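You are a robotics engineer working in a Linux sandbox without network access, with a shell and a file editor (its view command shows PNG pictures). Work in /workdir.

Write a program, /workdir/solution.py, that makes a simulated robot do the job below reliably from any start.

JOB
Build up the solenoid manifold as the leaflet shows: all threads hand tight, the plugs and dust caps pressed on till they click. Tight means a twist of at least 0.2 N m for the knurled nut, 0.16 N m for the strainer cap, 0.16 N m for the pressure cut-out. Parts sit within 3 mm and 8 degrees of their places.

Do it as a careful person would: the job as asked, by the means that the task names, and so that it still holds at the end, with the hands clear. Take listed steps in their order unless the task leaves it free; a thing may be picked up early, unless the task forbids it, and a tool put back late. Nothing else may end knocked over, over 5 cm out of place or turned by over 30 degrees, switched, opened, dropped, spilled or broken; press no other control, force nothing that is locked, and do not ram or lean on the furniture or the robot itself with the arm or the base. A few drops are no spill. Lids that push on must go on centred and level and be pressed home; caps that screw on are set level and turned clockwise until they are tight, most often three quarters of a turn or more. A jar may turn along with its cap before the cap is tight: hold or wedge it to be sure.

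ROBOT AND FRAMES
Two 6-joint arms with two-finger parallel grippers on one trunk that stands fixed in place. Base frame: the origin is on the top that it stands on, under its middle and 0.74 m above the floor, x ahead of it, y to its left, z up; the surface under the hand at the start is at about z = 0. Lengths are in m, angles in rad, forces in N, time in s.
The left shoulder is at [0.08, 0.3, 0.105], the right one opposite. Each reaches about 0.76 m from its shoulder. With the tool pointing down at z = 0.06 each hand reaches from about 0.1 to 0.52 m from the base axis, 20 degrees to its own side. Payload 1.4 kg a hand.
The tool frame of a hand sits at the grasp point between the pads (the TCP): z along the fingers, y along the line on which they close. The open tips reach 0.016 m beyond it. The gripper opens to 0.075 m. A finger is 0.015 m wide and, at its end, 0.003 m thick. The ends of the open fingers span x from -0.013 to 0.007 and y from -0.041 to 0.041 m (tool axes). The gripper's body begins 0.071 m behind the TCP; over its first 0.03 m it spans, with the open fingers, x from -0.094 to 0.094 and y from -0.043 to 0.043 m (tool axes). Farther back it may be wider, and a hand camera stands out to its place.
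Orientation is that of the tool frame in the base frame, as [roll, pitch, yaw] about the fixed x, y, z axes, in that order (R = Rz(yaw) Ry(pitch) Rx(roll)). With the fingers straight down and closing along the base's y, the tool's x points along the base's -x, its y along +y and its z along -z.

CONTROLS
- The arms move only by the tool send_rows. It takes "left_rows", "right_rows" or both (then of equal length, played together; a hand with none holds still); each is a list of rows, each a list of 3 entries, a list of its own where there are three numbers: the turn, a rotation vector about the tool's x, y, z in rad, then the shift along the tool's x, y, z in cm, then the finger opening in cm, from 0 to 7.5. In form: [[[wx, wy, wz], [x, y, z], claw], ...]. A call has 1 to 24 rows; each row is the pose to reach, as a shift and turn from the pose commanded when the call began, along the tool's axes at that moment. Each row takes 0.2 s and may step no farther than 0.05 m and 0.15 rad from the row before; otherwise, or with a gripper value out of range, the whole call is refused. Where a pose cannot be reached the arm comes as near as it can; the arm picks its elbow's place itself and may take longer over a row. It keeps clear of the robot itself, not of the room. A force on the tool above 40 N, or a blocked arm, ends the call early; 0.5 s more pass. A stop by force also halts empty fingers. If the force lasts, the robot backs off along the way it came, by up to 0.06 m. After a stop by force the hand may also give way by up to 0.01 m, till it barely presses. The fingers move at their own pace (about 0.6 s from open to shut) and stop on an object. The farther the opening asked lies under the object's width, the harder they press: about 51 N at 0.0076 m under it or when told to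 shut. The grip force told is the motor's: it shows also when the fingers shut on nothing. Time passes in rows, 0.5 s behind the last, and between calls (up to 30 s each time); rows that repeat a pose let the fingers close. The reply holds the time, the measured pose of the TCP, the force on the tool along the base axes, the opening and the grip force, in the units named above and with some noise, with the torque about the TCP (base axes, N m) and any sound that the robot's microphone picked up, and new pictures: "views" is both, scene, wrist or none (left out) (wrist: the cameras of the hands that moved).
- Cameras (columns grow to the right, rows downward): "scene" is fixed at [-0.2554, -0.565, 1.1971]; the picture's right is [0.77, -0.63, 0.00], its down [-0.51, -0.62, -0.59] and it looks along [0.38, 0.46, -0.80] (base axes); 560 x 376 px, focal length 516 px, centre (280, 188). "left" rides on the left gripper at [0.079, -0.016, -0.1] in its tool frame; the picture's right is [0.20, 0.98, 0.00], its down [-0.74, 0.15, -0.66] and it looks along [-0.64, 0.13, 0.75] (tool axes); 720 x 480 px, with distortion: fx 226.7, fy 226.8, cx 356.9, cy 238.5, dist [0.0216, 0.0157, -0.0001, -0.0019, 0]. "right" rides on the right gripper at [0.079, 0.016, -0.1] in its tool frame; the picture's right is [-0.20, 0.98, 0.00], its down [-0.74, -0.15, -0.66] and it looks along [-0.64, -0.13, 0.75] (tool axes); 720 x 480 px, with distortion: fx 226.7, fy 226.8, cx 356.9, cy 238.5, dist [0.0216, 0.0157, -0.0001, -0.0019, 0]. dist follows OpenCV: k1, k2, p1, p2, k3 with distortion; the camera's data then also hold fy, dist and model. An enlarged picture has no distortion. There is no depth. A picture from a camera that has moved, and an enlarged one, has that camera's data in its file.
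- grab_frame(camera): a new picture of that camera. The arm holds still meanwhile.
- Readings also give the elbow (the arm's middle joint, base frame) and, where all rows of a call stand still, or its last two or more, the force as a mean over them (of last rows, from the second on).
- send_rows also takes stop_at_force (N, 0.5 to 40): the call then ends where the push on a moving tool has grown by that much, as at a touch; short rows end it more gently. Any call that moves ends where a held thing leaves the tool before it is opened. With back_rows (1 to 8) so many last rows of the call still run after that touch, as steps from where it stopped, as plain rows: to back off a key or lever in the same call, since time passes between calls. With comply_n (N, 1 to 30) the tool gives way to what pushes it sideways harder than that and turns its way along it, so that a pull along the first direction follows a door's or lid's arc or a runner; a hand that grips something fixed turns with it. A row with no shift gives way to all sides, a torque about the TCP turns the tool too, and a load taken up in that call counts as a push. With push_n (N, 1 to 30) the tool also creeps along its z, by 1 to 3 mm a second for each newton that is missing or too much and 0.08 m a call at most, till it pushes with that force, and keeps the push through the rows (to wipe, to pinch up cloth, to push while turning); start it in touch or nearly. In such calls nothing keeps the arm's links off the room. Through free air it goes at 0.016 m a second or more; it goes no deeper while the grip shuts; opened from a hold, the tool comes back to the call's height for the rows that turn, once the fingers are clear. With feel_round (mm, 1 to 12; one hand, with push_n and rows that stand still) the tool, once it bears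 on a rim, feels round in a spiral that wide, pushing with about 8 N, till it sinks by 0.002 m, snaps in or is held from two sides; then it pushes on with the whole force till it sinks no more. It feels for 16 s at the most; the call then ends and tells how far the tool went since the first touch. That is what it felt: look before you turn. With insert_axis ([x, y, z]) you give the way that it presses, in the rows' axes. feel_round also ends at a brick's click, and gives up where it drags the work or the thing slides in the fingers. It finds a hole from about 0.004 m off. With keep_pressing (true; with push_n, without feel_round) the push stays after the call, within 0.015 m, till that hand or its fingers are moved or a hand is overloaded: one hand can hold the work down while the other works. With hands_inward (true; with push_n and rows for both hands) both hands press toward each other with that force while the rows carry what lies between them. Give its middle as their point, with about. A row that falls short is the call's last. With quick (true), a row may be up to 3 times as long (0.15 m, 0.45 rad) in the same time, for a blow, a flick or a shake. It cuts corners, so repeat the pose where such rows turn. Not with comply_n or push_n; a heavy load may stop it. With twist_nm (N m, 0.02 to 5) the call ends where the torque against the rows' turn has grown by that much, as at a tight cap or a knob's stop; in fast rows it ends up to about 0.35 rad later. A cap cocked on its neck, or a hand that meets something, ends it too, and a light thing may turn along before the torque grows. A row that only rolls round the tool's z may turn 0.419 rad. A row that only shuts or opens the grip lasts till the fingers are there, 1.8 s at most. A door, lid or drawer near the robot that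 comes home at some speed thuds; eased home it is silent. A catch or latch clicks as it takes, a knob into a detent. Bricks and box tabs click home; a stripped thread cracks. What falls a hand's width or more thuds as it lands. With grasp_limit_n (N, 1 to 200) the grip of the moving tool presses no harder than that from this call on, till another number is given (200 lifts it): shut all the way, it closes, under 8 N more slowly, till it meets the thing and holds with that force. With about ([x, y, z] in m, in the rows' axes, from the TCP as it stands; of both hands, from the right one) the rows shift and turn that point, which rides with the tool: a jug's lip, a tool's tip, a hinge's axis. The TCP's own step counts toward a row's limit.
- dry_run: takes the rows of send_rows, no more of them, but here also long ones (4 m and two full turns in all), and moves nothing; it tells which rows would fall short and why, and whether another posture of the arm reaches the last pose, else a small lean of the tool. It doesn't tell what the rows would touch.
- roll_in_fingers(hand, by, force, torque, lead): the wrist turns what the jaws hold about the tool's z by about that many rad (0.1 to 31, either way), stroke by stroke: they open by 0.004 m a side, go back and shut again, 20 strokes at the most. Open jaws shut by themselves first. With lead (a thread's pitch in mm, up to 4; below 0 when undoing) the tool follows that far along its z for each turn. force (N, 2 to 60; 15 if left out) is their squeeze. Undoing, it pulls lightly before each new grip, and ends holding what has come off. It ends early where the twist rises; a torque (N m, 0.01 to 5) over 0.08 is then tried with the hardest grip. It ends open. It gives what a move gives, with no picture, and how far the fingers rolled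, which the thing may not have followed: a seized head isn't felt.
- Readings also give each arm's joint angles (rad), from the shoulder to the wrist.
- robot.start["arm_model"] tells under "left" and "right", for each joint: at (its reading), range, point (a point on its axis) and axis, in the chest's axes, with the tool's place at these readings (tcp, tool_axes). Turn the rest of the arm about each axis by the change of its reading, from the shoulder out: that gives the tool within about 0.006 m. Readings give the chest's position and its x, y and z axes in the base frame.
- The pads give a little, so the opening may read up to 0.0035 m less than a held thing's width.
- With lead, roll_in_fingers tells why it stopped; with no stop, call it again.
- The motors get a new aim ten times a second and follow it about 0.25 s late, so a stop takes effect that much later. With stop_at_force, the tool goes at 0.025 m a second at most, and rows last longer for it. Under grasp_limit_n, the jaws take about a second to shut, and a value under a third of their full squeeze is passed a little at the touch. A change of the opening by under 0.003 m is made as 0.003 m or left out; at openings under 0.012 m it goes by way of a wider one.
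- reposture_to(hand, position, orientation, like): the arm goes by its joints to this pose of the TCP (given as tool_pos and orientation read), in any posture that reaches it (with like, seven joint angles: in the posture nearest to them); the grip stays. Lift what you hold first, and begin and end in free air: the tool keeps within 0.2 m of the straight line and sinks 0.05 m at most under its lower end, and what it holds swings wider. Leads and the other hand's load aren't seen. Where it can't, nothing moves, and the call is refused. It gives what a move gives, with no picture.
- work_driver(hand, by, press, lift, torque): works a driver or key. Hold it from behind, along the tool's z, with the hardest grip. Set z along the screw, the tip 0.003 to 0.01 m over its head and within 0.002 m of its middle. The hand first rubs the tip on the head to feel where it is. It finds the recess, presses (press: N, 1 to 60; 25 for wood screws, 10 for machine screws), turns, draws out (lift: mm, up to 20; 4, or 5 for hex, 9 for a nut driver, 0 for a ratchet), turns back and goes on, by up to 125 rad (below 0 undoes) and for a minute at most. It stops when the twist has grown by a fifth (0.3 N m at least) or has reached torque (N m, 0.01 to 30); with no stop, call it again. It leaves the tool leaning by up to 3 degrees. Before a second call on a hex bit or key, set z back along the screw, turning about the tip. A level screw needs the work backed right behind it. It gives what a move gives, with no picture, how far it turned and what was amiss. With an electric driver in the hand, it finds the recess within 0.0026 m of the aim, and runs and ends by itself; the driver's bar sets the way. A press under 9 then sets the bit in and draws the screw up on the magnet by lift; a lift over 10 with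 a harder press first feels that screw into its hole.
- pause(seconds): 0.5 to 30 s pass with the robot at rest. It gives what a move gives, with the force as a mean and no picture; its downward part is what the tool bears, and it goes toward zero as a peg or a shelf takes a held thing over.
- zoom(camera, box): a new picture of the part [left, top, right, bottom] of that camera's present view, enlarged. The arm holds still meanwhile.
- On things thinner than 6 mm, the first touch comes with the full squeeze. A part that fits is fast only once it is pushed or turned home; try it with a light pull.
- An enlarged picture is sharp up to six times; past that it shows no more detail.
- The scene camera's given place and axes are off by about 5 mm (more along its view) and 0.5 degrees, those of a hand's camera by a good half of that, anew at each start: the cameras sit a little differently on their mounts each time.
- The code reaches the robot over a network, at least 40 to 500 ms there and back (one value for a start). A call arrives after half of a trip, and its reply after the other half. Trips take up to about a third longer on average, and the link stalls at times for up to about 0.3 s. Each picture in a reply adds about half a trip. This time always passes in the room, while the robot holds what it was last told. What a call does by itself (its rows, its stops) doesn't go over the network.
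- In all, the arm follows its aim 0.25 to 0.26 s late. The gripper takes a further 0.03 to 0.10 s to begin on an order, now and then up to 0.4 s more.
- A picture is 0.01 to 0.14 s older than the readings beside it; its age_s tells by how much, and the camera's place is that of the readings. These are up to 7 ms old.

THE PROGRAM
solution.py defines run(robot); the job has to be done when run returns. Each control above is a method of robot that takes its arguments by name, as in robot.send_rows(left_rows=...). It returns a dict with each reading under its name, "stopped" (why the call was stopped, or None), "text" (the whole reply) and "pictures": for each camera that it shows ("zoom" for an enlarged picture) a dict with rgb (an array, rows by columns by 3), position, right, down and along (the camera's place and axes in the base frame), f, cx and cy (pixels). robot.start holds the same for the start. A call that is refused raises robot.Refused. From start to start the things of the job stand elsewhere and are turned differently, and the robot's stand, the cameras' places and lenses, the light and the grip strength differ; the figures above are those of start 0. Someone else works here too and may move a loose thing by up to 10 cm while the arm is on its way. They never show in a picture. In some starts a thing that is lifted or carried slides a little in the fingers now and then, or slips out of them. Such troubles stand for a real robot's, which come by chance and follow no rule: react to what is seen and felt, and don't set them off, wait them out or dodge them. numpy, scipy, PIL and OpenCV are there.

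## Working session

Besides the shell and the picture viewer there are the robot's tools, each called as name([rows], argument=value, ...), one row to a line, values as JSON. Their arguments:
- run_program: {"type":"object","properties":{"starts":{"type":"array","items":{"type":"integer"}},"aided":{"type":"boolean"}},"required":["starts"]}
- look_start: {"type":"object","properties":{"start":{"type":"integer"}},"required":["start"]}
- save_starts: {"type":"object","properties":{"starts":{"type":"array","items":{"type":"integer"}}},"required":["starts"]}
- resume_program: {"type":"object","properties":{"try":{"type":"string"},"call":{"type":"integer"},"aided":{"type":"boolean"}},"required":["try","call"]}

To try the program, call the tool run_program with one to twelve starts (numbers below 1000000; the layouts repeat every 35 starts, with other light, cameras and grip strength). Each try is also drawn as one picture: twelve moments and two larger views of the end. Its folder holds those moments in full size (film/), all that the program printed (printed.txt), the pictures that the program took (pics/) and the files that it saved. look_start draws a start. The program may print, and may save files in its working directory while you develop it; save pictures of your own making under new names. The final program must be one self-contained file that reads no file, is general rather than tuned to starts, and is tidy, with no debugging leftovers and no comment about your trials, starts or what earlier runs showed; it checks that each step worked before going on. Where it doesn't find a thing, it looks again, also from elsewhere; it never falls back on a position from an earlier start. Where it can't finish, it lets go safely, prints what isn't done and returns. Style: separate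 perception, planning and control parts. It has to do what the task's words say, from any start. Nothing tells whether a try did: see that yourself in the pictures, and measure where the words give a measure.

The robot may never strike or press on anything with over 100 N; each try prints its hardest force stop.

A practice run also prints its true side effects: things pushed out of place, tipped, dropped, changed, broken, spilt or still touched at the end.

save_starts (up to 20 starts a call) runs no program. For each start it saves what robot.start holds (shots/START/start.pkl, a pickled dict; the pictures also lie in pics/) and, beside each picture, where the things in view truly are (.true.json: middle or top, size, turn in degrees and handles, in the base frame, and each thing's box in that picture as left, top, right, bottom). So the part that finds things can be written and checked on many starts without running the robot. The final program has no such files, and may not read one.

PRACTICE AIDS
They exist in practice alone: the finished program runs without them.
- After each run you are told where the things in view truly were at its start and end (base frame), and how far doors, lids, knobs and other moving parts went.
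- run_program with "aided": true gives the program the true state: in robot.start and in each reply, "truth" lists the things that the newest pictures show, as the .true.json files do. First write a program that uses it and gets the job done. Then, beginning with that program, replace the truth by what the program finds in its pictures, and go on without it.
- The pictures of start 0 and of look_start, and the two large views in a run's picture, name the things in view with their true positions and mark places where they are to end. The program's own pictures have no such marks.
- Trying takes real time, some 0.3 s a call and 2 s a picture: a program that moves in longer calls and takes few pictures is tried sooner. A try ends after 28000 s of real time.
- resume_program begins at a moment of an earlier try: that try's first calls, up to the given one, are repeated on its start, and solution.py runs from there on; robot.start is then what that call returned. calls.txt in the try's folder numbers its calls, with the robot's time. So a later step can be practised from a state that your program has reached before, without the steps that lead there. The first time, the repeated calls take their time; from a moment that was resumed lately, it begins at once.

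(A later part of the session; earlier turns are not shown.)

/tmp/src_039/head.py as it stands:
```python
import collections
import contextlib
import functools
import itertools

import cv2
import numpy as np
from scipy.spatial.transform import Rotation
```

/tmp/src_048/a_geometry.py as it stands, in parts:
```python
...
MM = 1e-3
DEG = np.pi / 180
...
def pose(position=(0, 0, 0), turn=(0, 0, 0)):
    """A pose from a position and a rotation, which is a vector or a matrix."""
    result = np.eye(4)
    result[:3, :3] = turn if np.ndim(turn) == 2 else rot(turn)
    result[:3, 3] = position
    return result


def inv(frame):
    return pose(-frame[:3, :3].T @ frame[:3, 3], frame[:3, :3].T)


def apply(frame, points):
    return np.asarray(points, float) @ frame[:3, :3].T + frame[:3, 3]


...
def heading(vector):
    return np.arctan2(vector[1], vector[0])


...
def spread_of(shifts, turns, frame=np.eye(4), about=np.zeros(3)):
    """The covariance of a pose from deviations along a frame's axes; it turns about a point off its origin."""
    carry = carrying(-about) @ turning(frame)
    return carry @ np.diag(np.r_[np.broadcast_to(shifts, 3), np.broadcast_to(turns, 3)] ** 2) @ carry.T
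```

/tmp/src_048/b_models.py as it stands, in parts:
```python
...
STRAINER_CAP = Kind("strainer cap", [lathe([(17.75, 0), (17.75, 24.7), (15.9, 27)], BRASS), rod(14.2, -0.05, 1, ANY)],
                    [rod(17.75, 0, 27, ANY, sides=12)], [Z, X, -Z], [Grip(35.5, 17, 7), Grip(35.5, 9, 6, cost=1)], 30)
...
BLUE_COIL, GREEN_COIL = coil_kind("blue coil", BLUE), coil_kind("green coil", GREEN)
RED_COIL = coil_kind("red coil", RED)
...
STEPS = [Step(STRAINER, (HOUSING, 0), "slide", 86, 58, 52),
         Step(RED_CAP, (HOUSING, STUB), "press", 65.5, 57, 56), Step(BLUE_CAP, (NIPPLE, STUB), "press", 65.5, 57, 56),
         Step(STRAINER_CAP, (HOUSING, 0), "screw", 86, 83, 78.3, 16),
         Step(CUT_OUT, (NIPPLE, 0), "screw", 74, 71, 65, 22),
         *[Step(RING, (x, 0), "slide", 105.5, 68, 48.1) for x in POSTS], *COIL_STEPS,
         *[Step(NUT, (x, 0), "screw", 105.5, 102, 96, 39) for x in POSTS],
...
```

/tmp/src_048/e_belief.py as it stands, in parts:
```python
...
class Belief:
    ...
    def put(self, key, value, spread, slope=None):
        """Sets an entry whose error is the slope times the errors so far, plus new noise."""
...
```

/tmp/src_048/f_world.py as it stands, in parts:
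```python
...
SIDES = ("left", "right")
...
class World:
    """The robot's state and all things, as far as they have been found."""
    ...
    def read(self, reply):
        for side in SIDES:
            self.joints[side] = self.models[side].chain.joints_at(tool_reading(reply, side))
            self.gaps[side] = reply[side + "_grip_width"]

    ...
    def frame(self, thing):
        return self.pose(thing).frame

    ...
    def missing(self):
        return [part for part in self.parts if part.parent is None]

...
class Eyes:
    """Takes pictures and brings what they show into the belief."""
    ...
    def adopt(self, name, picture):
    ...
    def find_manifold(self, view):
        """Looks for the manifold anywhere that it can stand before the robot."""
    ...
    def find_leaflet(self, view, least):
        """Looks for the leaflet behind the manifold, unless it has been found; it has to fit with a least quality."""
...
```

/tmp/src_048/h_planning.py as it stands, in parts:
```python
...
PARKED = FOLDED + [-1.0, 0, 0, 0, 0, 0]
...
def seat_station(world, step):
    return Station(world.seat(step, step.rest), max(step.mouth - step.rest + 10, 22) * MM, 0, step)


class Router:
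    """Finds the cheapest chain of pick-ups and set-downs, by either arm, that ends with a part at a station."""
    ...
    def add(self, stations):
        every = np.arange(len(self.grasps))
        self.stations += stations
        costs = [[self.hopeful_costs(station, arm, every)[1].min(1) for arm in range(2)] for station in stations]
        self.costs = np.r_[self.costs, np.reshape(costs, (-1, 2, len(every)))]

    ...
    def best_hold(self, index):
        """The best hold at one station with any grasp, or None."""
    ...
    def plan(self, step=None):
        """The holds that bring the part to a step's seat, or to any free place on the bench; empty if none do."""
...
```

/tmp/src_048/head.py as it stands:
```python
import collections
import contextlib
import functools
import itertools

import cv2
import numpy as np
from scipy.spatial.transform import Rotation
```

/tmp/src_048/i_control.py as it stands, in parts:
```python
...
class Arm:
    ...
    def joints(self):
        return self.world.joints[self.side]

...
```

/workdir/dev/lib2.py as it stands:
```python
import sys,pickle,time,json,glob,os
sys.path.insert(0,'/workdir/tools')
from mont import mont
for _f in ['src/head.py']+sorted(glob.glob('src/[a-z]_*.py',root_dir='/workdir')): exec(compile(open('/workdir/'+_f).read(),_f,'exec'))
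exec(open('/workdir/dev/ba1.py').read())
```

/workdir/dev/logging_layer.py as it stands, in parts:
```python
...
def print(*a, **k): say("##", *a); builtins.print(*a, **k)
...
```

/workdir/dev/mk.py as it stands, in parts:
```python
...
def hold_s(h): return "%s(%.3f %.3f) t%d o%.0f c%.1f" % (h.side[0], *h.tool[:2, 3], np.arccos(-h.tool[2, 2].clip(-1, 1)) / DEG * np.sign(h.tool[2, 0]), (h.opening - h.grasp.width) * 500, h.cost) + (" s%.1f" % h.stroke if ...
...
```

View /workdir/runs/050_start28/film.png

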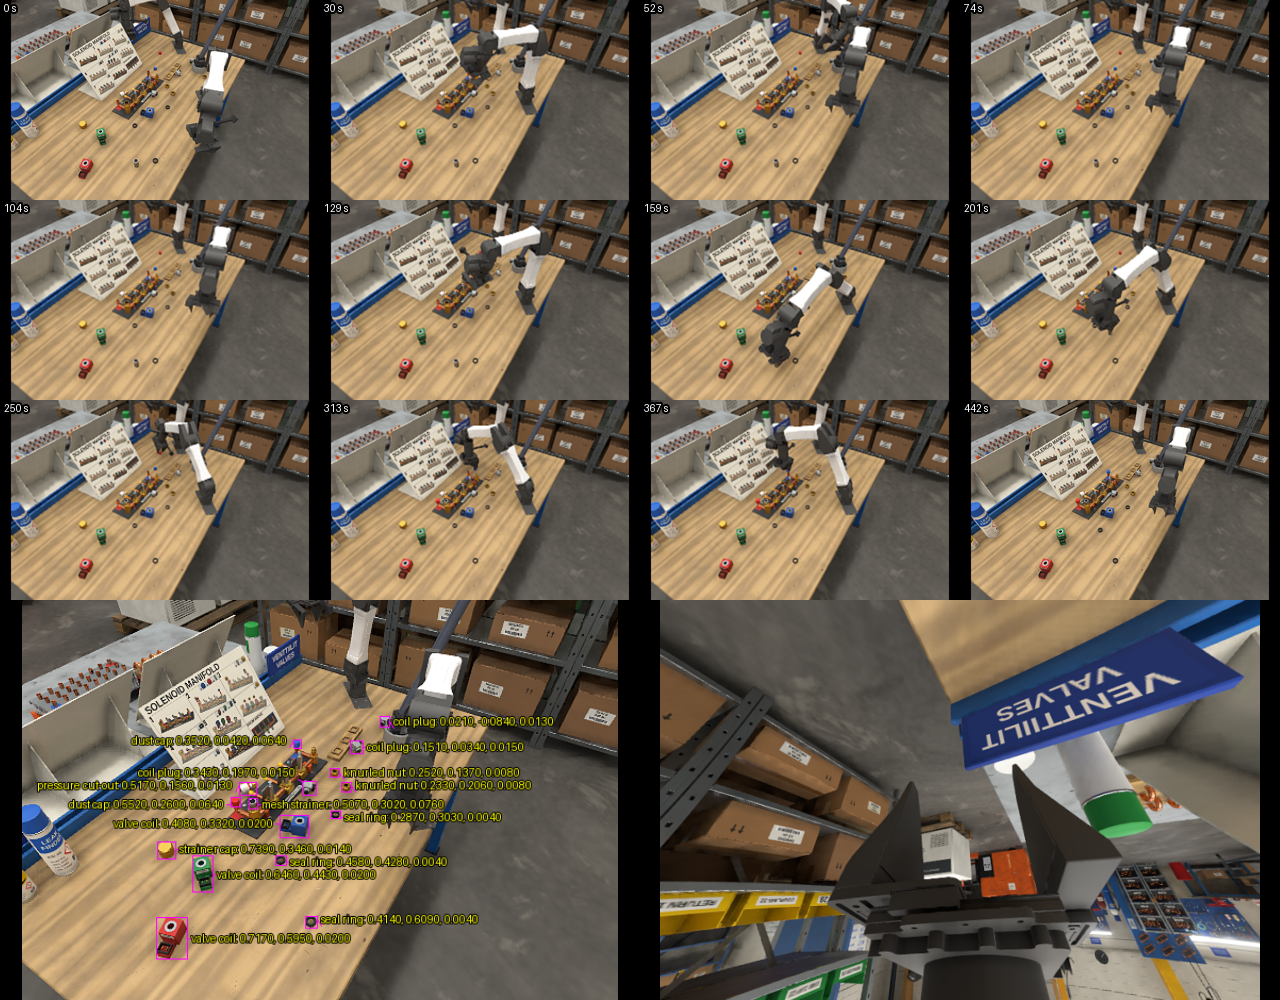

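View /workdir/runs/050_start27/film.png

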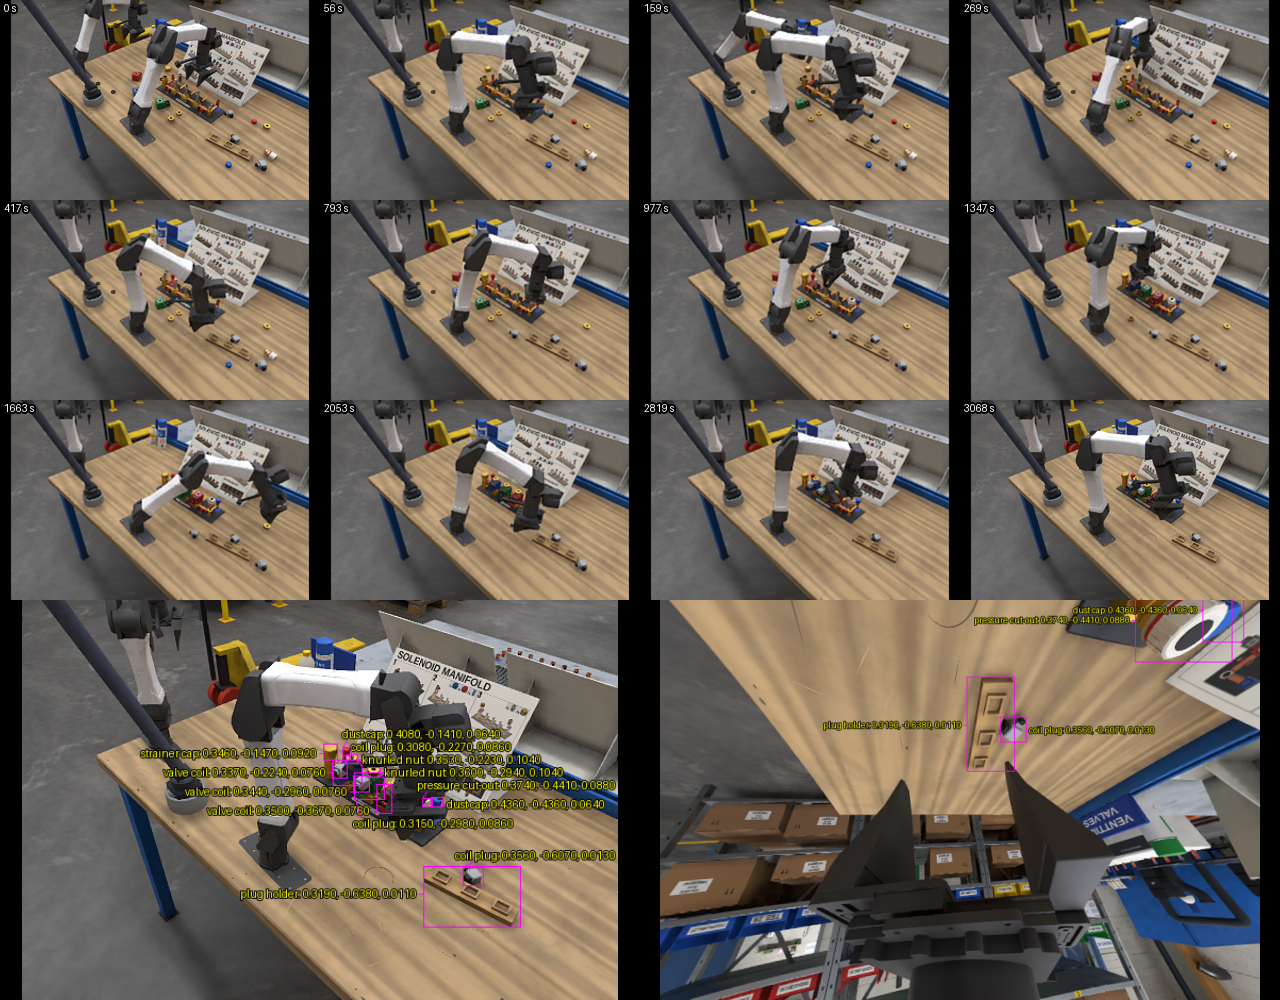

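save_starts(starts=[20,21,22,23,24,25,26,27,28,29,30,31])

```text
shots/20: start.pkl, pics/000_scene.true.json, pics/000_right.true.json, pics/000_left.true.json
shots/21: start.pkl, pics/000_scene.true.json, pics/000_right.true.json, pics/000_left.true.json
shots/22: start.pkl, pics/000_scene.true.json, pics/000_right.true.json, pics/000_left.true.json
shots/23: start.pkl, pics/000_scene.true.json, pics/000_right.true.json, pics/000_left.true.json
shots/24: start.pkl, pics/000_scene.true.json, pics/000_right.true.json, pics/000_left.true.json
shots/25: start.pkl, pics/000_scene.true.json, pics/000_right.true.json, pics/000_left.true.json
shots/26: start.pkl, pics/000_scene.true.json, pics/000_right.true.json, pics/000_left.true.json
shots/27: start.pkl, pics/000_scene.true.json, pics/000_right.true.json, pics/000_left.true.json
shots/28: start.pkl, pics/000_scene.true.json, pics/000_right.true.json, pics/000_left.true.json
shots/29: start.pkl, pics/000_scene.true.json, pics/000_right.true.json, pics/000_left.true.json
shots/30: start.pkl, pics/000_scene.true.json, pics/000_right.true.json, pics/000_left.true.json
shots/31: start.pkl, pics/000_scene.true.json, pics/000_right.true.json, pics/000_left.true.json
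```

```bash
cd /workdir; for d in runs/049* runs/050*; do echo -n "$d $(stat -c %y $d/solution.py | cut -c12-16)-$(stat -c %y $d/calls.txt | cut -c12-16); "; done; echo; cat dev/plan_sim.py; cat dev/rl.py | head -60; cat dev/first_look.py; grep -n "HOLDER" src/*.py | cut -c1-170
```

```text
runs/049_start211 20:00-00:00; runs/049_start229 20:00-00:00; runs/050_start20 21:42-00:00; runs/050_start21 21:43-00:00; runs/050_start22 21:42-00:00; runs/050_start23 21:42-00:00; runs/050_start24 21:43-00:00; runs/050_start25 21:42-00:00; runs/050_start26 21:42-00:00; runs/050_start27 21:43-00:00; runs/050_start28 21:42-00:00; runs/050_start29 21:42-00:00; runs/050_start30 21:42-00:00; runs/050_start31 21:43-00:00; 
exec(open('/workdir/dev/mk.py').read())
def carry_out(w,p,step):
    done=[]
    for _ in range(12):
        H=Router(w,p).plan(step)
        if not H: return done,False
        if p.parent=='bench' and len(H)==1:
            h=H[0]; w.joints[h.side]=w.models[h.side].inverse(h.tool[None])[0][0]; w.attach(p,h); done.append('IMPRO '+hold_s(h)); continue
        done+=map(hold_s,H)
        w.mount(p,step,1*MM) if step else w.put(p,'bench',H[-1].station.frame,spread_of(1*MM,0.5*DEG))
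        for side in SIDES: w.joints[side]=PARKED.copy()
        return done,True
class FakeHandler(Handler):
    def __init__(s,w): s.world=w; s.failed_holds=[]; s.log=[]
    def clear(s,part):
        done,ok=carry_out(s.world,part,None); s.log.append('clear %s: %s %s'%(part.kind.name,' | '.join(done),'' if ok else 'FAILED'))
def simulate(d,verbose=False):
    w=stage_world(d)
    for side in SIDES: w.joints[side]=PARKED.copy()
    h=FakeHandler(w); out=[]; moves=0; t0=time.time()
    for n,step in enumerate(STEPS,1):
        h.log=[]; h.clear_ahead(step); out+=['  %d %s'%(n,l) for l in h.log]; moves+=len(h.log)
        parts=[p for p in w.loose(w.seat(step,0)[:3,3]) if p.kind is step.kind]
        if not parts: continue
        p=parts[0]; done,ok=carry_out(w,p,step); moves+=len(done)//2
        if not ok:
            r=Router(w,p); r.add([seat_station(w,step)])
            out.append('  %d %s NO PLAN at %s %s pick %s seat %s'%(n,p.kind.name,(w.middle(p)*1000).round(),done,(lambda x:x and hold_s(x))(r.best_hold(0)),(lambda x:x and hold_s(x))(r.best_hold(1))))
        elif verbose or len(done)>6 or 'IMPRO' in done[0] or max(float(x.split(' c')[1].split()[0]) for x in done)>3.5: out.append('  %d %s %s'%(n,p.kind.name,' | '.join(done)))
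        w.mount(p,step,1*MM)
    print(os.path.basename(d),'moves',moves,'cpu %.0f'%(time.time()-t0),*['\n'+o for o in out],flush=True)
if __name__=='__main__':
    v='-v' in sys.argv
    for d in sys.argv[1:]:
        if d!='-v': simulate(d,v)
exec(open('/workdir/dev/lib2.py').read())
from PIL import Image
class Run:
    def __init__(s,d):
        s.d=d=glob.glob('/workdir/runs/'+d+'*')[0] if not os.path.isdir(d) else d
        s.rec=pickle.load(open(d+'/rec.pkl','rb')); s.calls=s.rec['calls']; s.fits=s.rec['fits']
        z=sorted(glob.glob(d+'/pics/*_zoom.png'),key=lambda f:int(os.path.basename(f).split('_')[0])); n=[i+1 for i,c in enumerate(s.calls) if c[0]=='zoom']
        s.files=dict(zip(n,z)); assert not z or len(n)<=len(z),(len(n),len(z))
    def rgb(s,n): return np.array(Image.open(s.files[n]).convert('RGB'))
    def pic(s,n): return dict(s.calls[n-1][3]['zoom'],rgb=s.rgb(n))
    def view(s,f):
        v=View(s.pic(f['call'])); v.camera=f['camera']; v.wood=f['wood']; v.white=f.get('white',np.full(3,255.)); return v
    def sheet(s,ns,out,cols=3,w=480):
        ims=[]
        for n in ns:
            im=s.rgb(n).copy(); cv2.putText(im,str(n),(5,30),0,1,(0,255,255),2); ims.append(im)
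        mont(ims,out,cols,w)
SHAPES={k.name:k.shape for k in KINDS}; SHAPES.update(manifold=MANIFOLD,leaflet=LEAFLET)
# first_look.py -> finds the manifold and the leaflet in the start pictures of all shots and runs
import multiprocessing as mp
exec(open('/workdir/dev/mk.py').read())
def starts():
    out={int(os.path.basename(d)):d+'/start.pkl' for d in glob.glob('/workdir/shots/*')}
    for r in ('027','033','038','039','040'): out.update({int(d.split('start')[1]):d+'/rec.pkl' for d in glob.glob('/workdir/runs/%s_*'%r) if int(d.split('start')[1]) not in out})
    return sorted(out.items())
_bf=best_fit; Q=[]
def best_fit(v,b,*a):
    r=_bf(v,b,*a); Q.append((b.shape is MANIFOLD,r.quality)); return r
def one(a):
    n,f=a; st=pickle.load(open(f,'rb')); st=st.get('start',st) if 'rec' in f else st
    class Rb: start=st
    w=World(st); E=Eyes(Rb,w); v=E.adopt('scene',st['pictures']['scene']); Q.clear(); wood=v.wood.copy(); t=time.time()
    ok=E.find_manifold(v); qs=[q for m,q in Q if m]; t=time.time()-t
    if not ok: return n,False,qs,wood,None,None,None,t
    v2=E.adopt('scene',st['pictures']['scene']); f=w.frame(w.manifold)
    if len(sys.argv)>1: E.find_leaflet(v,0.85)
    return n,True,qs,wood,v2.wood,np.r_[f[:2,3]/MM,heading(f[:,0])/DEG],Q[-1][1],t
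with mp.Pool(2) as P: res=P.map(one,starts(),1)
pickle.dump(res,open('/tmp/first.pkl','wb'))
good=[r for r in res if r[1]]
print(len(res),'found',len(good),'q',np.percentile([r[2][-1] for r in good],[0,5,50]).round(2),'leaflet q',np.percentile([r[6] for r in good],[0,5,50]).round(2),'t',np.mean([r[7] for r in res]).round(1))
print('wood',np.percentile([r[4] for r in good],[0,50,100],axis=0).round(2).tolist())
print('pose',np.percentile([r[5] for r in good],[0,100],axis=0).round().tolist())
for r in res:
    if not r[1] or len(r[2])>1 or r[2][-1]<0.52 or np.abs(r[3]-r[4])[:2].max()>0.03: print(r[0],r[1],np.round(r[2],2),r[3].round(2),r[1] and r[4].round(2))
src/b_models.py:164:HOLDER = Shape([block((-95, 95), (-22, 22), (0, 13), WOOD, at=(319, -26, 0)),
src/f_world.py:125:        return bodies + [Body(shape, bench) for shape in (HOLDER, BACKGROUND, FLOOR)] + self.standing()
src/f_world.py:139:        return [leaflet, *[Body(shape, frame) for shape in (MANIFOLD, HOLDER, BACKGROUND)]]
src/g_finder.py:39:                       for solid in (MANIFOLD.solids[0], HOLDER.solids[0])], axis=0)
```

```bash
cd /workdir && cat dev/mk.py dev/lib2.py; python3 -c "
import json;d=json.load(open('shots/28/pics/000_scene.true.json'));print(d.keys() if isinstance(d,dict) else len(d));T=d['things'] if isinstance(d,dict) else d
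for t in T: print(t['name'],t.get('centre'),t.get('yaw'))"
```

```text
exec(open('/workdir/dev/rl.py').read())
KB={k.name:k for k in KINDS}
def world_from(R,snap):
    w=World(R.rec['start'])
    w.joints.update(snap.get('all_joints') or snap['joints']); w.gaps.update(snap['gaps'])
    for k,v in snap['values'].items(): w.belief.values[k]=v.copy()
    w.belief.covariance*=0.003
    tiny=spread_of(1*MM,0.5*DEG)
    for name,parent,f in snap['things']:
        t=w.manifold if name=='manifold' else w.leaflet if name=='leaflet' else next(p for p in w.missing() if p.kind.name==name)
        w.put(t,parent,inv(w.origin(parent).frame)@f,tiny)
        if parent in SIDES: t.grasp=t.kind.grasps[0]
        if parent=='manifold' and t.kind:
            t.step=min((s for s in STEPS if s.kind is t.kind),key=lambda s:np.linalg.norm(w.seat(s,s.seat)[:3,3]-f[:3,3]))
    return w
def view_from(R,snap,w=None):
    w=w or world_from(R,snap); v=R.view(snap); v.name=snap['name']
    v.robot=[b for side in SIDES for b in w.arm_bodies(side) if side!=v.name or b.shape not in (HAND,LIMB_SHAPES[4])]
    if v.name in SIDES: v.robot.append(Body(PALM,w.origin(v.name).frame))
    return w,v
def snap_at(R,call): return next(s for s in R.rec['snaps'] if s['call']==call)
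def hold_s(h): return "%s(%.3f %.3f) t%d o%.0f c%.1f" % (h.side[0], *h.tool[:2, 3], np.arccos(-h.tool[2, 2].clip(-1, 1)) / DEG * np.sign(h.tool[2, 0]), (h.opening - h.grasp.width) * 500, h.cost) + (" s%.1f" % h.stroke if h.stroke else "")
PAL={WOOD:(200,165,110),DARK:(30,30,30),SLATE:(80,80,90),LIGHT:(215,215,215),STEEL:(150,150,150),BRASS:(190,150,40),COPPER:(200,110,60),RED:(200,30,30),GREEN:(30,130,60),BLUE:(40,60,200),ANY:(120,60,140)}
def draw(bodies,centre,span=0.25,n=360,eye=None):
    """a ray-cast picture of bodies, from above unless an eye is given"""
    centre=np.asarray(centre,float); eye=centre+np.array([-1e-3,0,1.5]) if eye is None else np.asarray(eye,float)
    a=unit(centre-eye); r=unit(np.cross(a,Z)); d=np.cross(a,r); g=np.linspace(-span/2,span/2,n)
    rays=unit((centre+g[None,:,None]*r+g[:,None,None]*d-eye).reshape(-1,3)); dep=np.full(len(rays),np.inf); im=np.full((len(rays),3),235.)*(1,0.9,0.75)
    for b in bodies:
        F=inv(b.frame); e=apply(F,eye); rr=rays@F[:3,:3].T
        for s in b.shape.solids:
            k,t,f=s.hit(e,rr); m=t<dep[k]; k,t,f=k[m],t[m],f[m]; dep[k]=t
            im[k]=np.array(PAL[s.colour])*(0.65+0.35*np.abs((s.normals[f]@b.frame[:3,:3].T)@unit(np.array([-.4,.3,.8]))))[:,None]
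    im=im.reshape(n,n,3); D=np.minimum(dep,9).reshape(n,n); edge=(np.abs(np.diff(D,axis=0,prepend=D[:1]))>0.004)|(np.abs(np.diff(D,axis=1,prepend=D[:,:1]))>0.004); im[edge]*=0.4
    return im.astype(np.uint8)
def stage_world(d,stage='inspected'):
    R=Run(d); return world_from(R,pickle.load(open(R.d+'/stages.pkl','rb'))[stage])
def why(w,p,step=None,top=6):
    """for the hopeful holds at the part's place (or seat): what is nearest"""
    r=Router(w,p)
    if step: r.add([seat_station(w,step)])
    st=r.stations[-1]; rows=[]
    names={id(MANIFOLD):'manifold',id(HOLDER):'holder',id(LEAFLET_HULL):'leaflet',id(MAST):'mast',id(PEDESTAL):'pedestal',id(FOOT_PLATE):'foot',**{id(k.hull):k.name for k in KINDS}}
    for arm in range(2):
        sp=r.spaces[arm]; tools,costs=r.hopeful_costs(st,arm,np.arange(len(r.grasps)))
        for g,s in np.argwhere(np.isfinite(costs)):
            J=sp.model.inverse(np.array([shifted(tools[g,s],h*Z) for h in np.linspace(0,st.lift,5)]))[0]; op=r.grasps[g].width+6*MM
            ab,ap=sp.distances(J,op,False,0.012); rows.append((min(ap.min(),0.02),arm,g,s,ab.min(),J,op,tools[g,s]))
    rows.sort(key=lambda x:-x[0]); print(p.kind.name,(w.middle(p)/MM).round(),'hopeful',len(rows))
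    for ap,arm,g,s,ab,J,op,t in rows[:top]:
        sp=r.spaces[arm]; O=sp.obstacles; res=[]
        for b in [None]+O:
            sp.obstacles=[b] if b else []; d=sp.distances(J,op,False,0.012)[1]; res.append((d.min(),names.get(id(b.shape),'arm') if b else 'self',int(d.argmin())))
        sp.obstacles=O; best=min(res,key=lambda x:x[0]+(x[1]!='self')*1e-6)
        print('  ',SIDES[arm][0],'w%.0f'%(r.grasps[g].width/MM),'tilt %.0f'%(np.arccos(-t[2,2])/DEG*np.sign(t[2,0])),'J',J[0].round(2),'apart %.1f above %.1f'%(ap/MM,ab/MM),best[1:])
    return rows
def part_at(w,p): return w.loose(np.r_[p,0]*MM)[0]
import sys,pickle,time,json,glob,os
sys.path.insert(0,'/workdir/tools')
from mont import mont
for _f in ['src/head.py']+sorted(glob.glob('src/[a-z]_*.py',root_dir='/workdir')): exec(compile(open('/workdir/'+_f).read(),_f,'exec'))
exec(open('/workdir/dev/ba1.py').read())
dict_keys(['time_s', 'things'])
seal ring [0.287, 0.303, 0.004] 123.0
valve coil [0.408, 0.332, 0.02] 67.0
seal ring [0.414, 0.609, 0.004] 167.0
valve coil [0.646, 0.443, 0.02] -174.0
seal ring [0.481, 0.395, 0.004] -119.0
valve coil [0.717, 0.595, 0.02] 156.0
mesh strainer [0.499, 0.615, 0.024] -23.0
knurled nut [0.233, 0.206, 0.008] 54.0
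coil plug [0.151, 0.034, 0.015] 133.0
knurled nut [0.252, 0.137, 0.008] -15.0
coil plug [0.343, 0.197, 0.015] 137.0
knurled nut [-0.005, 0.097, 0.008] -148.0
coil plug [0.021, -0.084, 0.013] 93.0
strainer cap [0.739, 0.346, 0.014] 55.0
pressure cut-out [0.517, 0.156, 0.013] -161.0
dust cap [0.221, -0.234, 0.008] 109.0
```

```bash
cd /workdir && sed -n 4,270p src/d_vision.py
```

```text
def colour_features(rgb):
    logs = np.log(rgb.astype(np.float32) + 8)
    return np.stack([logs[..., 0] - logs[..., 1], logs[..., 2] - logs[..., 1], logs.mean(-1)], -1)


@functools.cache
def colour_table():
    """For a grid of colours relative to the bench's wood, and last for glare, how plausible (0 to 1) each class is."""
    grid = np.stack(np.meshgrid(*[np.linspace(-2, 2, 81)] * 3, indexing="ij"), -1).astype(np.float32)
    density = np.zeros((ANY, *grid.shape[:3]), np.float32)
    for colour, modes in COLOUR_MODES.items():
        for share, mean, spread in modes:
            density[colour] += share / np.prod(spread) * (1 + (((grid - mean) / spread) ** 2).sum(-1) / 8) ** -5.5
    plausible = np.minimum(1, 1.5 * np.sqrt(density / np.maximum(density.max(0), 1e-3)))
    table = np.concatenate([plausible, np.ones((1, *grid.shape[:3]), np.float32)]).reshape(ANY + 1, -1)
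    return np.c_[table, np.isin(range(ANY + 1), (LIGHT, STEEL, BRASS, COPPER, ANY))]


class View:
    """A picture without distortion, with its camera's pose and the parts of the robot that hide some of it."""

    def __init__(self, picture):
        self.rgb, self.f, self.centre = picture["rgb"], picture["f"], np.array([picture["cx"], picture["cy"]]) - 0.5
        axes = np.array([picture["right"], picture["down"], picture["along"]]).T
        self.camera = pose(picture["position"], Rotation.from_matrix(axes).as_matrix())
        self.size = np.array(self.rgb.shape[1::-1])
        self.tone = cv2.GaussianBlur(self.rgb.astype(np.float32), (0, 0), 0.7)
        self.robot, self.wood, self.white = [], np.array([0.2, -0.34, 5.0]), cv2.blur(self.tone, (3, 3)).max((0, 1))

    @property
    def eye(self):
        return self.camera[:3, 3]

    def weigh_wood(self, bodies, guess):
        """Takes the colour of the bare bench, against which all others are judged, from where no body hides it."""
        pixels = np.stack(np.meshgrid(*[np.linspace(8, size - 8, 30) for size in self.size]), -1).reshape(-1, 2)
        rays = self.rays(pixels)
        bare = (cast([*bodies, *self.robot], self.eye, rays)[1] == WOOD) & (rays[:, 2] < -0.1)
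        features, self.wood = colour_features(self.tone[self.index(pixels[bare])]), guess
        for spread in (0.14, 0.1, 0.06, 0.04):
            weights = np.exp(-0.5 * (((features - self.wood) / [spread, 1.5 * spread, 0.4]) ** 2).sum(1))
            self.wood = (weights @ features + guess) / (weights.sum() + 1)

    def shades(self):
        """For each pixel, its column of the colour table."""
        cells = np.clip(np.rint((colour_features(self.tone) - self.wood + 2) * 20), 0, 80)
        glare = (self.tone > np.maximum(self.white, 200) * (0.925, 0.925, 0.745)).all(-1)
        return np.where(glare, -1, cells @ [81 * 81, 81, 1]).astype(np.int32)

    def project(self, points):
        local = apply(inv(self.camera), points)
        return self.f * local[..., :2] / np.maximum(local[..., 2:], 1e-3) + self.centre

    def scale(self, point):
        """Pixels to the metre at a point."""
        return self.f / max(apply(inv(self.camera), point)[2], 0.03)

    def rays(self, pixels):
        flat = (np.reshape(pixels, (-1, 2)) - self.centre) / self.f
        return unit(np.c_[flat, np.ones(len(flat))]) @ self.camera[:3, :3].T

    def on_plane(self, pixels, height):
        rays = self.rays(pixels)
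        return self.eye + rays * (height - self.eye[2]) / np.minimum(rays[:, 2:], -1e-3)

    def inside(self, pixels, margin=3):
        return ((pixels >= margin) & (pixels < self.size - 1 - margin)).all(-1)

    def index(self, pixels):
        cells = np.clip(np.rint(pixels), 0, self.size - 1).astype(int)
        return cells[..., 1], cells[..., 0]

    def suits(self, colours, pixels):
        """How well the colours of pixels suit classes."""
        return colour_table()[colours, self.shades[self.index(pixels)]]


def cast(bodies, eye, rays, blank=WOOD):
    """For each unit ray the distance, the colour class and the normal of the nearest surface."""
    depth, normal = np.full(len(rays), 9.0), np.zeros((len(rays), 3))
    colour = np.where((rays[:, 2] > -0.05) & (blank == WOOD), ANY, blank)
    for body in bodies:
        toward = body.middle - eye
        along = rays @ toward
        near = np.flatnonzero(toward @ toward - np.maximum(along, 0) ** 2 < body.shape.radius ** 2)
        local_eye, local_rays = apply(inv(body.frame), eye), rays[near] @ body.frame[:3, :3]
        for solid in body.shape.solids if len(near) else ():
            which, far, face = solid.hit(local_eye, local_rays)
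            nearer = far < depth[near[which]]
            which = near[which[nearer]]
            depth[which], colour[which] = far[nearer], solid.colour
            normal[which] = solid.normals[face[nearer]] @ body.frame[:3, :3].T
    return depth, colour, normal


class Outline:
    """Points along the edges of a body that should show in a view, with the colours on their two sides."""

    def __init__(self, view, body, others, most=600):
        local_eye = apply(inv(body.frame), view.eye)
        ends = np.concatenate([solid.corners[solid.edges[solid.outline(local_eye)]]
                               for solid in body.shape.solids if solid.sharp])
        ends = ends[(apply(inv(view.camera) @ body.frame, ends)[..., 2] > 0.02).all(1)]
        tips = view.project(apply(body.frame, ends))
        seen = ((tips.max(1) > 0) & (tips.min(1) < view.size)).all(1)
        ends, tips = ends[seen], tips[seen]
        lengths = np.linalg.norm(tips[:, 1] - tips[:, 0], axis=1)
        marks = np.arange(1, lengths.sum(), np.clip(lengths.sum() / (4 * most), 3, 8))
        edge = np.searchsorted(np.cumsum(lengths), marks)
        share = (np.cumsum(lengths)[edge] - marks) / lengths[edge]
        points = ends[edge, 1] + share[:, None] * (ends[edge, 0] - ends[edge, 1])
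        pixels = view.project(apply(body.frame, points))
        across = unit(tips[edge, 1] - tips[edge, 0]) @ [[0, 1], [-1, 0]]
        rays = view.rays([pixels, pixels - 1.5 * across, pixels + 1.5 * across])
        depth, colour, normal = (a.reshape(3, len(points), *a.shape[1:])
                                 for a in cast([body, *others, *view.robot], view.eye, rays))
        folded = ((normal[1] * normal[2]).sum(1) < 0.85) & (colour[1] != DARK)
        shown = (view.inside(pixels, 5) & (depth[0] > np.linalg.norm(points - local_eye, axis=1) - 0.6 * MM)
                 & ((colour[1] != colour[2]) | folded))
        self.view, self.points, self.across, self.colours = view, points[shown], across[shown], colour[1:, shown]
        self.pixels, self.weights = pixels[shown], np.where(colour[1] != colour[2], 1, 0.2)[shown]

    def strength(self, shifts):
        """Points by shifts: how much the picture looks like each edge that far from where it is expected."""
        view, across = self.view, self.across[:, None]
        pixels = self.pixels[:, None] + shifts
        before, after = (sum(cv2.remap(view.tone, (pixels + side * across + k * across @ [[0, 1], [-1, 0]])
                                       .astype(np.float32), None, cv2.INTER_LINEAR, borderMode=cv2.BORDER_REPLICATE)
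                             for k in (-0.8, 0.8)) for side in (-1, 1))
        step = (after - before) / ((after + before) / 2 + 50)
        mean = step.mean(2)
        contrast = np.sqrt(mean ** 2 + 3 * ((step - mean[..., None]) ** 2).sum(2))
        suited = [0.25 + 0.75 * view.suits(colour[:, None], pixels + side * across)
                  for colour, side in zip(self.colours, (-2.5, 2.5))]
        return contrast, suited[0] * suited[1]

    def best_shift(self, reach):
        """The shift of the whole outline in the picture that suits it best, and how well."""
        steps = np.linspace(-reach, reach, 2 * int(min(reach / 2, 14)) + 1)
        shifts = np.stack(np.meshgrid(steps, steps), -1).reshape(-1, 2)
        contrast, suited = self.strength(shifts)
        merit = (np.minimum(contrast / 0.15, 1) * suited).mean(0) * (1 - 0.1 * ((shifts / reach) ** 2).sum(1))
        return shifts[merit.argmax()], merit.max()

    def offsets(self, reach):
        """How far across each point the real edge lies, and how sure that is."""
        steps = np.arange(-reach - 1, reach + 2)
        contrast, suited = self.strength(steps[:, None] * self.across[:, None])
        left, middle, right = contrast[:, :-2], contrast[:, 1:-1], contrast[:, 2:]
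        offset = steps[1:-1] + np.clip(0.5 * (right - left) / (2 * middle - right - left + 1e-9), -0.5, 0.5)
        peak = ((middle >= left) & (middle > right)) * suited[:, 1:-1]
        best = (peak * np.minimum(middle, 0.4) ** 0.7 * np.exp(-(offset / reach) ** 2)).argmax(1)
        rows = np.arange(len(best))
        return offset[rows, best], (np.minimum(1, middle / 0.15) * peak)[rows, best]

    def gradient(self, frame):
        """How far each point moves across its edge in the picture for a step of the body's frame."""
        view, world = self.view, apply(frame, self.points)
        local = apply(inv(view.camera), world)
        slope = np.c_[self.across, -(self.across * local[:, :2]).sum(1) / local[:, 2]] * view.f / local[:, 2:]
        slope = slope @ view.camera[:3, :3].T
        return np.c_[slope, np.cross(world - frame[:3, 3], slope)]


# The quality is the share of the expected edges that is seen; the last two tell that for each point on them.
Fit = collections.namedtuple("Fit", "frame quality information count pixels seen")


def fit(view, body, others, spread, reach, start=None):
    """The pose that suits a body's edges best, given the covariance of its present one and a search width (px)."""
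    prior, frame = np.linalg.inv(spread), body.frame if start is None else start
    result = Fit(frame, 0.0, np.zeros((6, 6)), 0, np.zeros((0, 2)), np.zeros(0))
    for width in ([reach, 10] if reach > 12 else [reach] if reach > 6 else []) + [6, 4, 3, 3]:
        outline = Outline(view, Body(body.shape, frame), others)
        if len(outline.points) < 12:
            return result
        if width > 6:
            offset, sure = outline.across @ outline.best_shift(width)[0], np.ones(len(outline.points))
        else:
            offset, sure = outline.offsets(width)
        slope, step = outline.gradient(frame), np.zeros(6)
        worth = min(0.5, 60 / len(offset)) / max(1, width / 3) ** 2
        outlying, pull = max(1, width / 3) * (100 if width > 6 else 1), prior @ difference(frame, body.frame)
        for _ in range(6):
            weights = worth * sure / (1 + ((offset - slope @ step) / outlying) ** 2) ** 2
            information = slope.T @ (slope * weights[:, None])
            step = np.linalg.solve(information + prior, slope.T @ (weights * offset) - pull)
        frame = nudged(frame, step)
        seen = sure * (np.abs(offset - slope @ step) < 1.3)
        result = Fit(frame, np.average(seen, weights=outline.weights), information, len(offset), outline.pixels, seen)
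    return result


def best_fit(view, body, others, spread, reach, enough, starts=(None,), retries=0):
    """The best of the fits from some starts, and from random ones as long as none is of enough quality."""
    fits = [fit(view, body, others, spread, reach if start is None else 10, start) for start in starts]
    while retries and max(found.quality for found in fits) < enough:
        start = nudged(body.frame, np.linalg.cholesky(spread) @ RANDOM.normal(size=6))
        fits.append(fit(view, body, others, spread, reach, start))
        retries -= 1
    best = max(fits, key=lambda found: found.quality * min(found.count, 60))
    return fit(view, body, others, spread, 6, best.frame)


def evidence(one, other):
    """How much the edges that one fit has and another has not speak for it."""
    own = np.linalg.norm(one.pixels[:, None] - other.pixels, axis=2).min(1, initial=np.inf) > 2.5
    return (one.seen[own] - 0.3).sum() / (one.count + other.count + 1)


def explained(suits, expected):
    """For each cell of a grid, how well its colour suits a class that is expected in it or next to it."""
    return np.max([suits[c] * cv2.dilate(np.uint8(expected == c), np.ones((3, 3))) for c in np.unique(expected)], 0)


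Match = collections.namedtuple("Match", "frame gain quality shown")


def match(view, shape, frames, others, reach):
    """Renders poses of a shape and slides them over the picture by up to reach (m); gives the best of each.

    The gain is the area (square mm) that the shape explains better than the other bodies and the bench do."""
    middle = apply(frames[0], shape.middle)
    cell, half = shape.radius / 17, 21
    slide, pitch = int(reach / cell) + 1, cell * view.scale(middle)
    steps = np.arange(-half - slide, half + slide + 1) * pitch
    pixels = view.project(middle) + np.stack(np.meshgrid(steps, steps), -1)
    depth, behind, _ = cast([*others, *view.robot], view.eye, view.rays(pixels))
    depth, behind = depth.reshape(pixels.shape[:2]), behind.reshape(pixels.shape[:2])
    shown = view.inside(pixels) & (depth > np.linalg.norm(middle - view.eye) - min(shape.radius, 0.03))
    suits = sum(view.suits(slice(None), pixels + pitch * np.array(corner))
                for corner in itertools.product((-0.25, 0.25), repeat=2)) / 4
    known, square = explained(suits, behind), np.ones((3, 3))
    rays = view.rays(pixels[slide:-slide, slide:-slide])
    drawn = np.array([cast([Body(shape, frame)], view.eye, rays, blank=-1)[1] for frame in frames])
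    inner = drawn >= 0
    rim = np.array([cv2.dilate(np.uint8(mask).reshape(2 * half + 1, -1), square, iterations=3).ravel()
                    for mask in inner]) & ~inner

    def total(values, masks):
        windows = np.lib.stride_tricks.sliding_window_view(np.float32(values * shown), (2 * half + 1,) * 2)
        return windows.reshape(-1, masks.shape[1]) @ np.float32(masks.T)

    agreed = sum(total(suits[c], drawn == c) for c in np.unique(drawn[inner]))
    area, stray = total(1, inner), total(1 - known, rim)
    gain = (agreed - total(known, inner) - 0.5 * stray) * (cell / MM) ** 2
    quality = np.minimum(agreed / (area + 1), 1 - stray / (total(1, rim) + 1))
    matches = []
    for k, best in enumerate(gain.argmax(0)):
        centre = apply(frames[k], shape.middle)
        shift = (np.array(divmod(best, 2 * slide + 1))[::-1] - slide) * pitch
        moved = shifted(frames[k], view.on_plane(view.project(centre) + shift, centre[2])[0] - centre)
        matches.append(Match(moved, gain[best, k], quality[best, k], area[best, k] / (inner[k].sum() + 1)))
    return sorted(matches, key=lambda found: -found.gain)


def presence(view, body, others):
    """From -1 to 1: how much better the picture's colours suit the scene with a body than without it."""
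    steps = np.linspace(-1, 1, 41) * body.shape.radius * view.scale(body.middle)
    pixels = view.project(body.middle) + np.stack(np.meshgrid(steps, steps), -1).reshape(-1, 2)
    pixels = pixels[view.inside(pixels)]
    there, gone = (cast([*bodies, *others, *view.robot], view.eye, view.rays(pixels))[1] for bodies in ([body], []))
    telling = (there != gone) & (there != ANY) & (gone != ANY)
    return (view.suits(there, pixels) - view.suits(gone, pixels))[telling].sum() / (telling.sum() + 60)
```

```bash
cd /workdir && cat > dev/holder_stats.py <<'E'
exec(open('/workdir/dev/mk.py').read())
def truths(n):
    out=[]
    for f in glob.glob('/workdir/shots/%d/pics/*.true.json'%n): out+=json.load(open(f))['things']
    return out
def first(n):
    st=pickle.load(open('/workdir/shots/%d/start.pkl'%n,'rb'))
    class Rb: start=st
    w=World(st); E=Eyes(Rb,w); v=E.adopt('scene',st['pictures']['scene']); ok=E.find_manifold(v)
    return w,E,v,ok
if __name__=='__main__':
  N=sorted(int(os.path.basename(d)) for d in glob.glob('/workdir/shots/*')); seen=collections.Counter()
  for n in sorted(N,key=lambda n:(n%35,n)):
    h=[t for t in truths(n) if t['name']=='plug holder']
    if not h or seen[n%35]>1: continue
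    seen[n%35]+=1
    w,E,v,ok=first(n)
    if not ok: print(n,'no manifold'); continue
    f=w.frame(w.manifold); print(n%35,n,'man',(f[:2,3]/MM).round(),round(heading(f[:,0])/DEG),'holder',(apply(inv(f),h[0]['centre'])/MM).round()[:2],round(h[0]['yaw']-heading(f[:,0])/DEG), h[0].get('size') if n<3 else '')
E
python3 dev/holder_stats.py
```

```text
0 385 man [337. 169.] -97 holder [323. -27.] 1 
1 1 man [344.  99.] -99 holder [323. -33.] 0 [0.19, 0.044, 0.021]
1 211 man [337.  63.] -99 holder [286. -31.] 0 
3 423 man [340. 219.] -95 holder [325. -24.] 0 
8 393 man [346. -76.] -88 holder [299.   1.] -1 
8 463 man [336. -54.] -88 holder [321.  12.] -1 
12 397 man [397. 273.] -102 holder [326. -21.] 1 
23 23 man [ 341. -162.] -95 holder [345. -35.] 0 
30 30 man [323. 192.] -93 holder [357. -38.] -2 
```

```bash
cd /workdir && cat > dev/t28.py <<'E'
__name__='x'
exec(open('/workdir/dev/holder_stats.py').read())
w,E,v,ok=first(28); f=w.frame(w.manifold); print(ok,f[:3,3],heading(f[:,0])/DEG); E.find_leaflet(v,0.5)
for s in SIDES: w.joints[s]=PARKED.copy(); print(w.models[s].chain.base, w.models[s].foot.round(3)[:2]); 
print(w.models['left'].chain.limits)
w.belief.covariance*=0.003
def place(kind,x,y,yaw=0,rest=0):
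    p=next(p for p in w.missing() if p.kind is kind); w.put(p,'bench',pose((x,y,0),yaw*DEG*Z)@kind.rests[rest],spread_of(MM,0.5*DEG)); return p
cap=place(STRAINER_CAP,0.739,0.346); red=place(RED_COIL,0.717,0.595,156); gr=place(GREEN_COIL,0.646,0.443,-174)
for p,st in ((cap,STEPS[3]),(gr,STEPS[9]),(red,STEPS[10])):
    r=Router(w,p); r.add([seat_station(w,st)]); print(p.kind.name,[(lambda x:x and hold_s(x))(r.best_hold(i)) for i in (0,1)], [hold_s(h) for h in Router(w,p).plan(st)])
for st in STEPS:
    p=next(p for p in w.parts if p.kind is st.kind)
    if not p.parent: place(st.kind,0.2,0.6)
    r=Router(w,p); r.add([seat_station(w,st)]); print(st.kind.name,(lambda x:x and hold_s(x))(r.best_hold(1)))
E
python3 dev/t28.py; sed -n 4,80p src/c_kinematics.py
```

```text
True [0.4098 0.1848 0.    ] -132.56462015032633
[0.0601 0.3   ] [[1.   0.   0.   0.06]
 [0.   1.   0.   0.3 ]]
[ 0.0601 -0.3   ] [[ 1.    0.    0.    0.06]
 [ 0.    1.    0.   -0.3 ]]
[[-2.5831  3.0194]
 [-1.5359  2.0595]
 [ 0.0349  3.0543]
 [-1.5359  1.5359]
 [ 0.0349  3.1067]
 [-2.0595  2.0595]]
strainer cap [None, 'l(0.505 0.295) t-14 o4 c2.7 s2.1'] []
green coil ['l(0.641 0.426) t-45 o9 c1.8', 'l(0.405 0.188) t-7 o4 c1.3'] ['l(0.642 0.426) t-37 o9 c1.9', 'l(0.428 0.409) t-37 o9 c1.0', 'l(0.430 0.415) t-7 o9 c0.3', 'l(0.405 0.188) t-7 o4 c1.3']
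red coil [None, 'l(0.357 0.135) t-7 o4 c1.3'] []
mesh strainer l(0.505 0.298) t7 o4 c2.6
red dust cap l(0.550 0.252) t14 o4 c2.8
blue dust cap l(0.352 0.036) t0 o4 c1.0
strainer cap l(0.505 0.295) t-14 o4 c2.7 s2.1
pressure cut-out l(0.306 0.078) t0 o4 c1.3 s2.7
seal ring l(0.453 0.241) t-7 o4 c1.4
seal ring l(0.405 0.188) t-7 o4 c1.2
seal ring l(0.358 0.134) t0 o4 c1.2
blue coil l(0.454 0.241) t-7 o4 c1.7
green coil l(0.405 0.188) t-7 o4 c1.3
red coil l(0.357 0.135) t-7 o4 c1.3
knurled nut l(0.454 0.239) t-7 o4 c2.0 s2.0
knurled nut l(0.405 0.186) t-7 o4 c1.5 s2.7
knurled nut l(0.358 0.134) t0 o4 c1.4 s2.7
coil plug l(0.425 0.268) t-7 o4 c1.3
coil plug l(0.377 0.214) t0 o4 c1.1
coil plug l(0.329 0.161) t0 o4 c1.0

REAL_JOINTS = [0, 1, 3, 4, 5, 6]
UPRIGHT = np.array([0, 0, 0, 0, np.pi / 2, 0])


class Chain:
    """One arm's joints: a turntable, three parallel pitch joints, a yaw joint and a roll joint."""

    def __init__(self, model, chest):
        self.limits = np.array(model["range"])[REAL_JOINTS]
        self.at = np.array(model["at"])[REAL_JOINTS]
        self.points = np.array(model["point"])[REAL_JOINTS] + chest
        self.axes = unit(np.array(model["axis"])[REAL_JOINTS])
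        self.tool = pose(model["tcp"] + chest, Rotation.from_matrix(np.transpose(model["tool_axes"])).as_matrix())
        links = self.links(UPRIGHT[None])[0]
        self.points = np.array([apply(link, point) for link, point in zip(links, self.points)])
        self.axes = np.round([link[:3, :3] @ axis for link, axis in zip(links, self.axes)])
        self.tool = pose((links[5] @ self.tool)[:3, 3])
        self.at, self.base = UPRIGHT, self.points[0, :2]
        self.wrist = np.array([self.points[5, 0], self.base[1], self.points[4, 2]])

    def links(self, joints):
        """For each row of joint angles, how each of the six links has moved from the model's posture."""
        moved, result = np.eye(4), []
        for point, axis, angle in zip(self.points, self.axes, (joints - self.at).T[..., None, None]):
            cross = np.cross(np.eye(3), axis)
            step = np.tile(np.eye(4), (len(joints), 1, 1))
            step[:, :3, :3] += np.sin(angle) * cross + (1 - np.cos(angle)) * (cross @ cross)
            step[:, :3, 3] = point - step[:, :3, :3] @ point
            moved = moved @ step
            result.append(moved)
        return np.stack(result, 1)

    def forward(self, joints):
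        tools = self.links(np.atleast_2d(joints))[:, 5] @ self.tool
        return tools if np.ndim(joints) == 2 else tools[0]

    def lines(self, joints):
        """A point on each joint's axis, the axes, and the tool's pose."""
        links = self.links(joints[None])[0]
        points = np.einsum("kij,kj->ki", links[:, :3, :3], self.points) + links[:, :3, 3]
        return points, np.einsum("kij,kj->ki", links[:, :3, :3], self.axes), links[5] @ self.tool

    def jacobian(self, joints):
        points, axes, tool = self.lines(joints)
        return np.r_[np.cross(axes, tool[:3, 3] - points).T, axes.T]

    def inverse(self, tools):
        """The elbow-up joint angles for each tool pose, and the least room (rad) that they leave to any limit."""
        tools = np.reshape(tools, (-1, 4, 4))
        turn = tools[:, :3, :3]
        wrist = tools[:, :3, 3] + turn @ (self.wrist - self.tool[:3, 3]) - np.r_[self.base, 0]
        bearing = np.arctan2(wrist[:, 1], wrist[:, 0])
        local = Rotation.from_rotvec(-bearing[:, None] * Z).as_matrix() @ turn
        pitch = np.arctan2(local[:, 0, 2], local[:, 2, 2])
        pitch = (pitch + np.pi / 2) % (2 * np.pi) - np.pi / 2
        yaw, roll = -np.arcsin(np.clip(local[:, 1, 2], -1, 1)), np.arctan2(local[:, 1, 0], local[:, 1, 1])
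        flat = self.points[:, 2] + 1j * (self.points[:, 0] - self.base[0])
        upper, fore, hand = flat[2] - flat[1], flat[3] - flat[2], self.wrist[2] - flat[3].real
        span = wrist[:, 2] + 1j * np.hypot(wrist[:, 0], wrist[:, 1]) - hand * np.exp(1j * pitch) - flat[1]
        cosine = (abs(span) ** 2 - abs(upper) ** 2 - abs(fore) ** 2) / (2 * abs(upper) * abs(fore))
        bend = np.arccos(np.clip(cosine, -1, 1))
        elbow = bend - np.angle(fore / upper)
        shoulder = np.angle(span / (upper + fore * np.exp(1j * elbow)))
        joints = UPRIGHT + np.c_[bearing, shoulder, elbow, pitch - shoulder - elbow, yaw, roll] * self.axes.sum(1)
        return joints, np.minimum(self.room(joints), np.where(cosine < 1, bend - 0.35, -1))

    def room(self, joints):
        return np.minimum(joints - self.limits[:, 0], self.limits[:, 1] - joints).min(-1)

    def joints_at(self, tool):
        return self.inverse(tool)[0][0]


def tool_reading(reply, side):
    return pose(reply[side + "_tool_pos"], Rotation.from_euler("xyz", reply[side + "_orientation"]).as_matrix())
```

save_starts(starts=[63,98,133,168,203,238,273,308,62,97,132,167])

```text
shots/63: start.pkl, pics/000_scene.true.json, pics/000_right.true.json, pics/000_left.true.json
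shots/98: start.pkl, pics/000_scene.true.json, pics/000_right.true.json, pics/000_left.true.json
shots/133: start.pkl, pics/000_scene.true.json, pics/000_right.true.json, pics/000_left.true.json
shots/168: start.pkl, pics/000_scene.true.json, pics/000_right.true.json, pics/000_left.true.json
shots/203: start.pkl, pics/000_scene.true.json, pics/000_right.true.json, pics/000_left.true.json
shots/238: start.pkl, pics/000_scene.true.json, pics/000_right.true.json, pics/000_left.true.json
shots/273: start.pkl, pics/000_scene.true.json, pics/000_right.true.json, pics/000_left.true.json
shots/308: start.pkl, pics/000_scene.true.json, pics/000_right.true.json, pics/000_left.true.json
shots/62: start.pkl, pics/000_scene.true.json, pics/000_right.true.json, pics/000_left.true.json
shots/97: start.pkl, pics/000_scene.true.json, pics/000_right.true.json, pics/000_left.true.json
shots/132: start.pkl, pics/000_scene.true.json, pics/000_right.true.json, pics/000_left.true.json
shots/167: start.pkl, pics/000_scene.true.json, pics/000_right.true.json, pics/000_left.true.json
```

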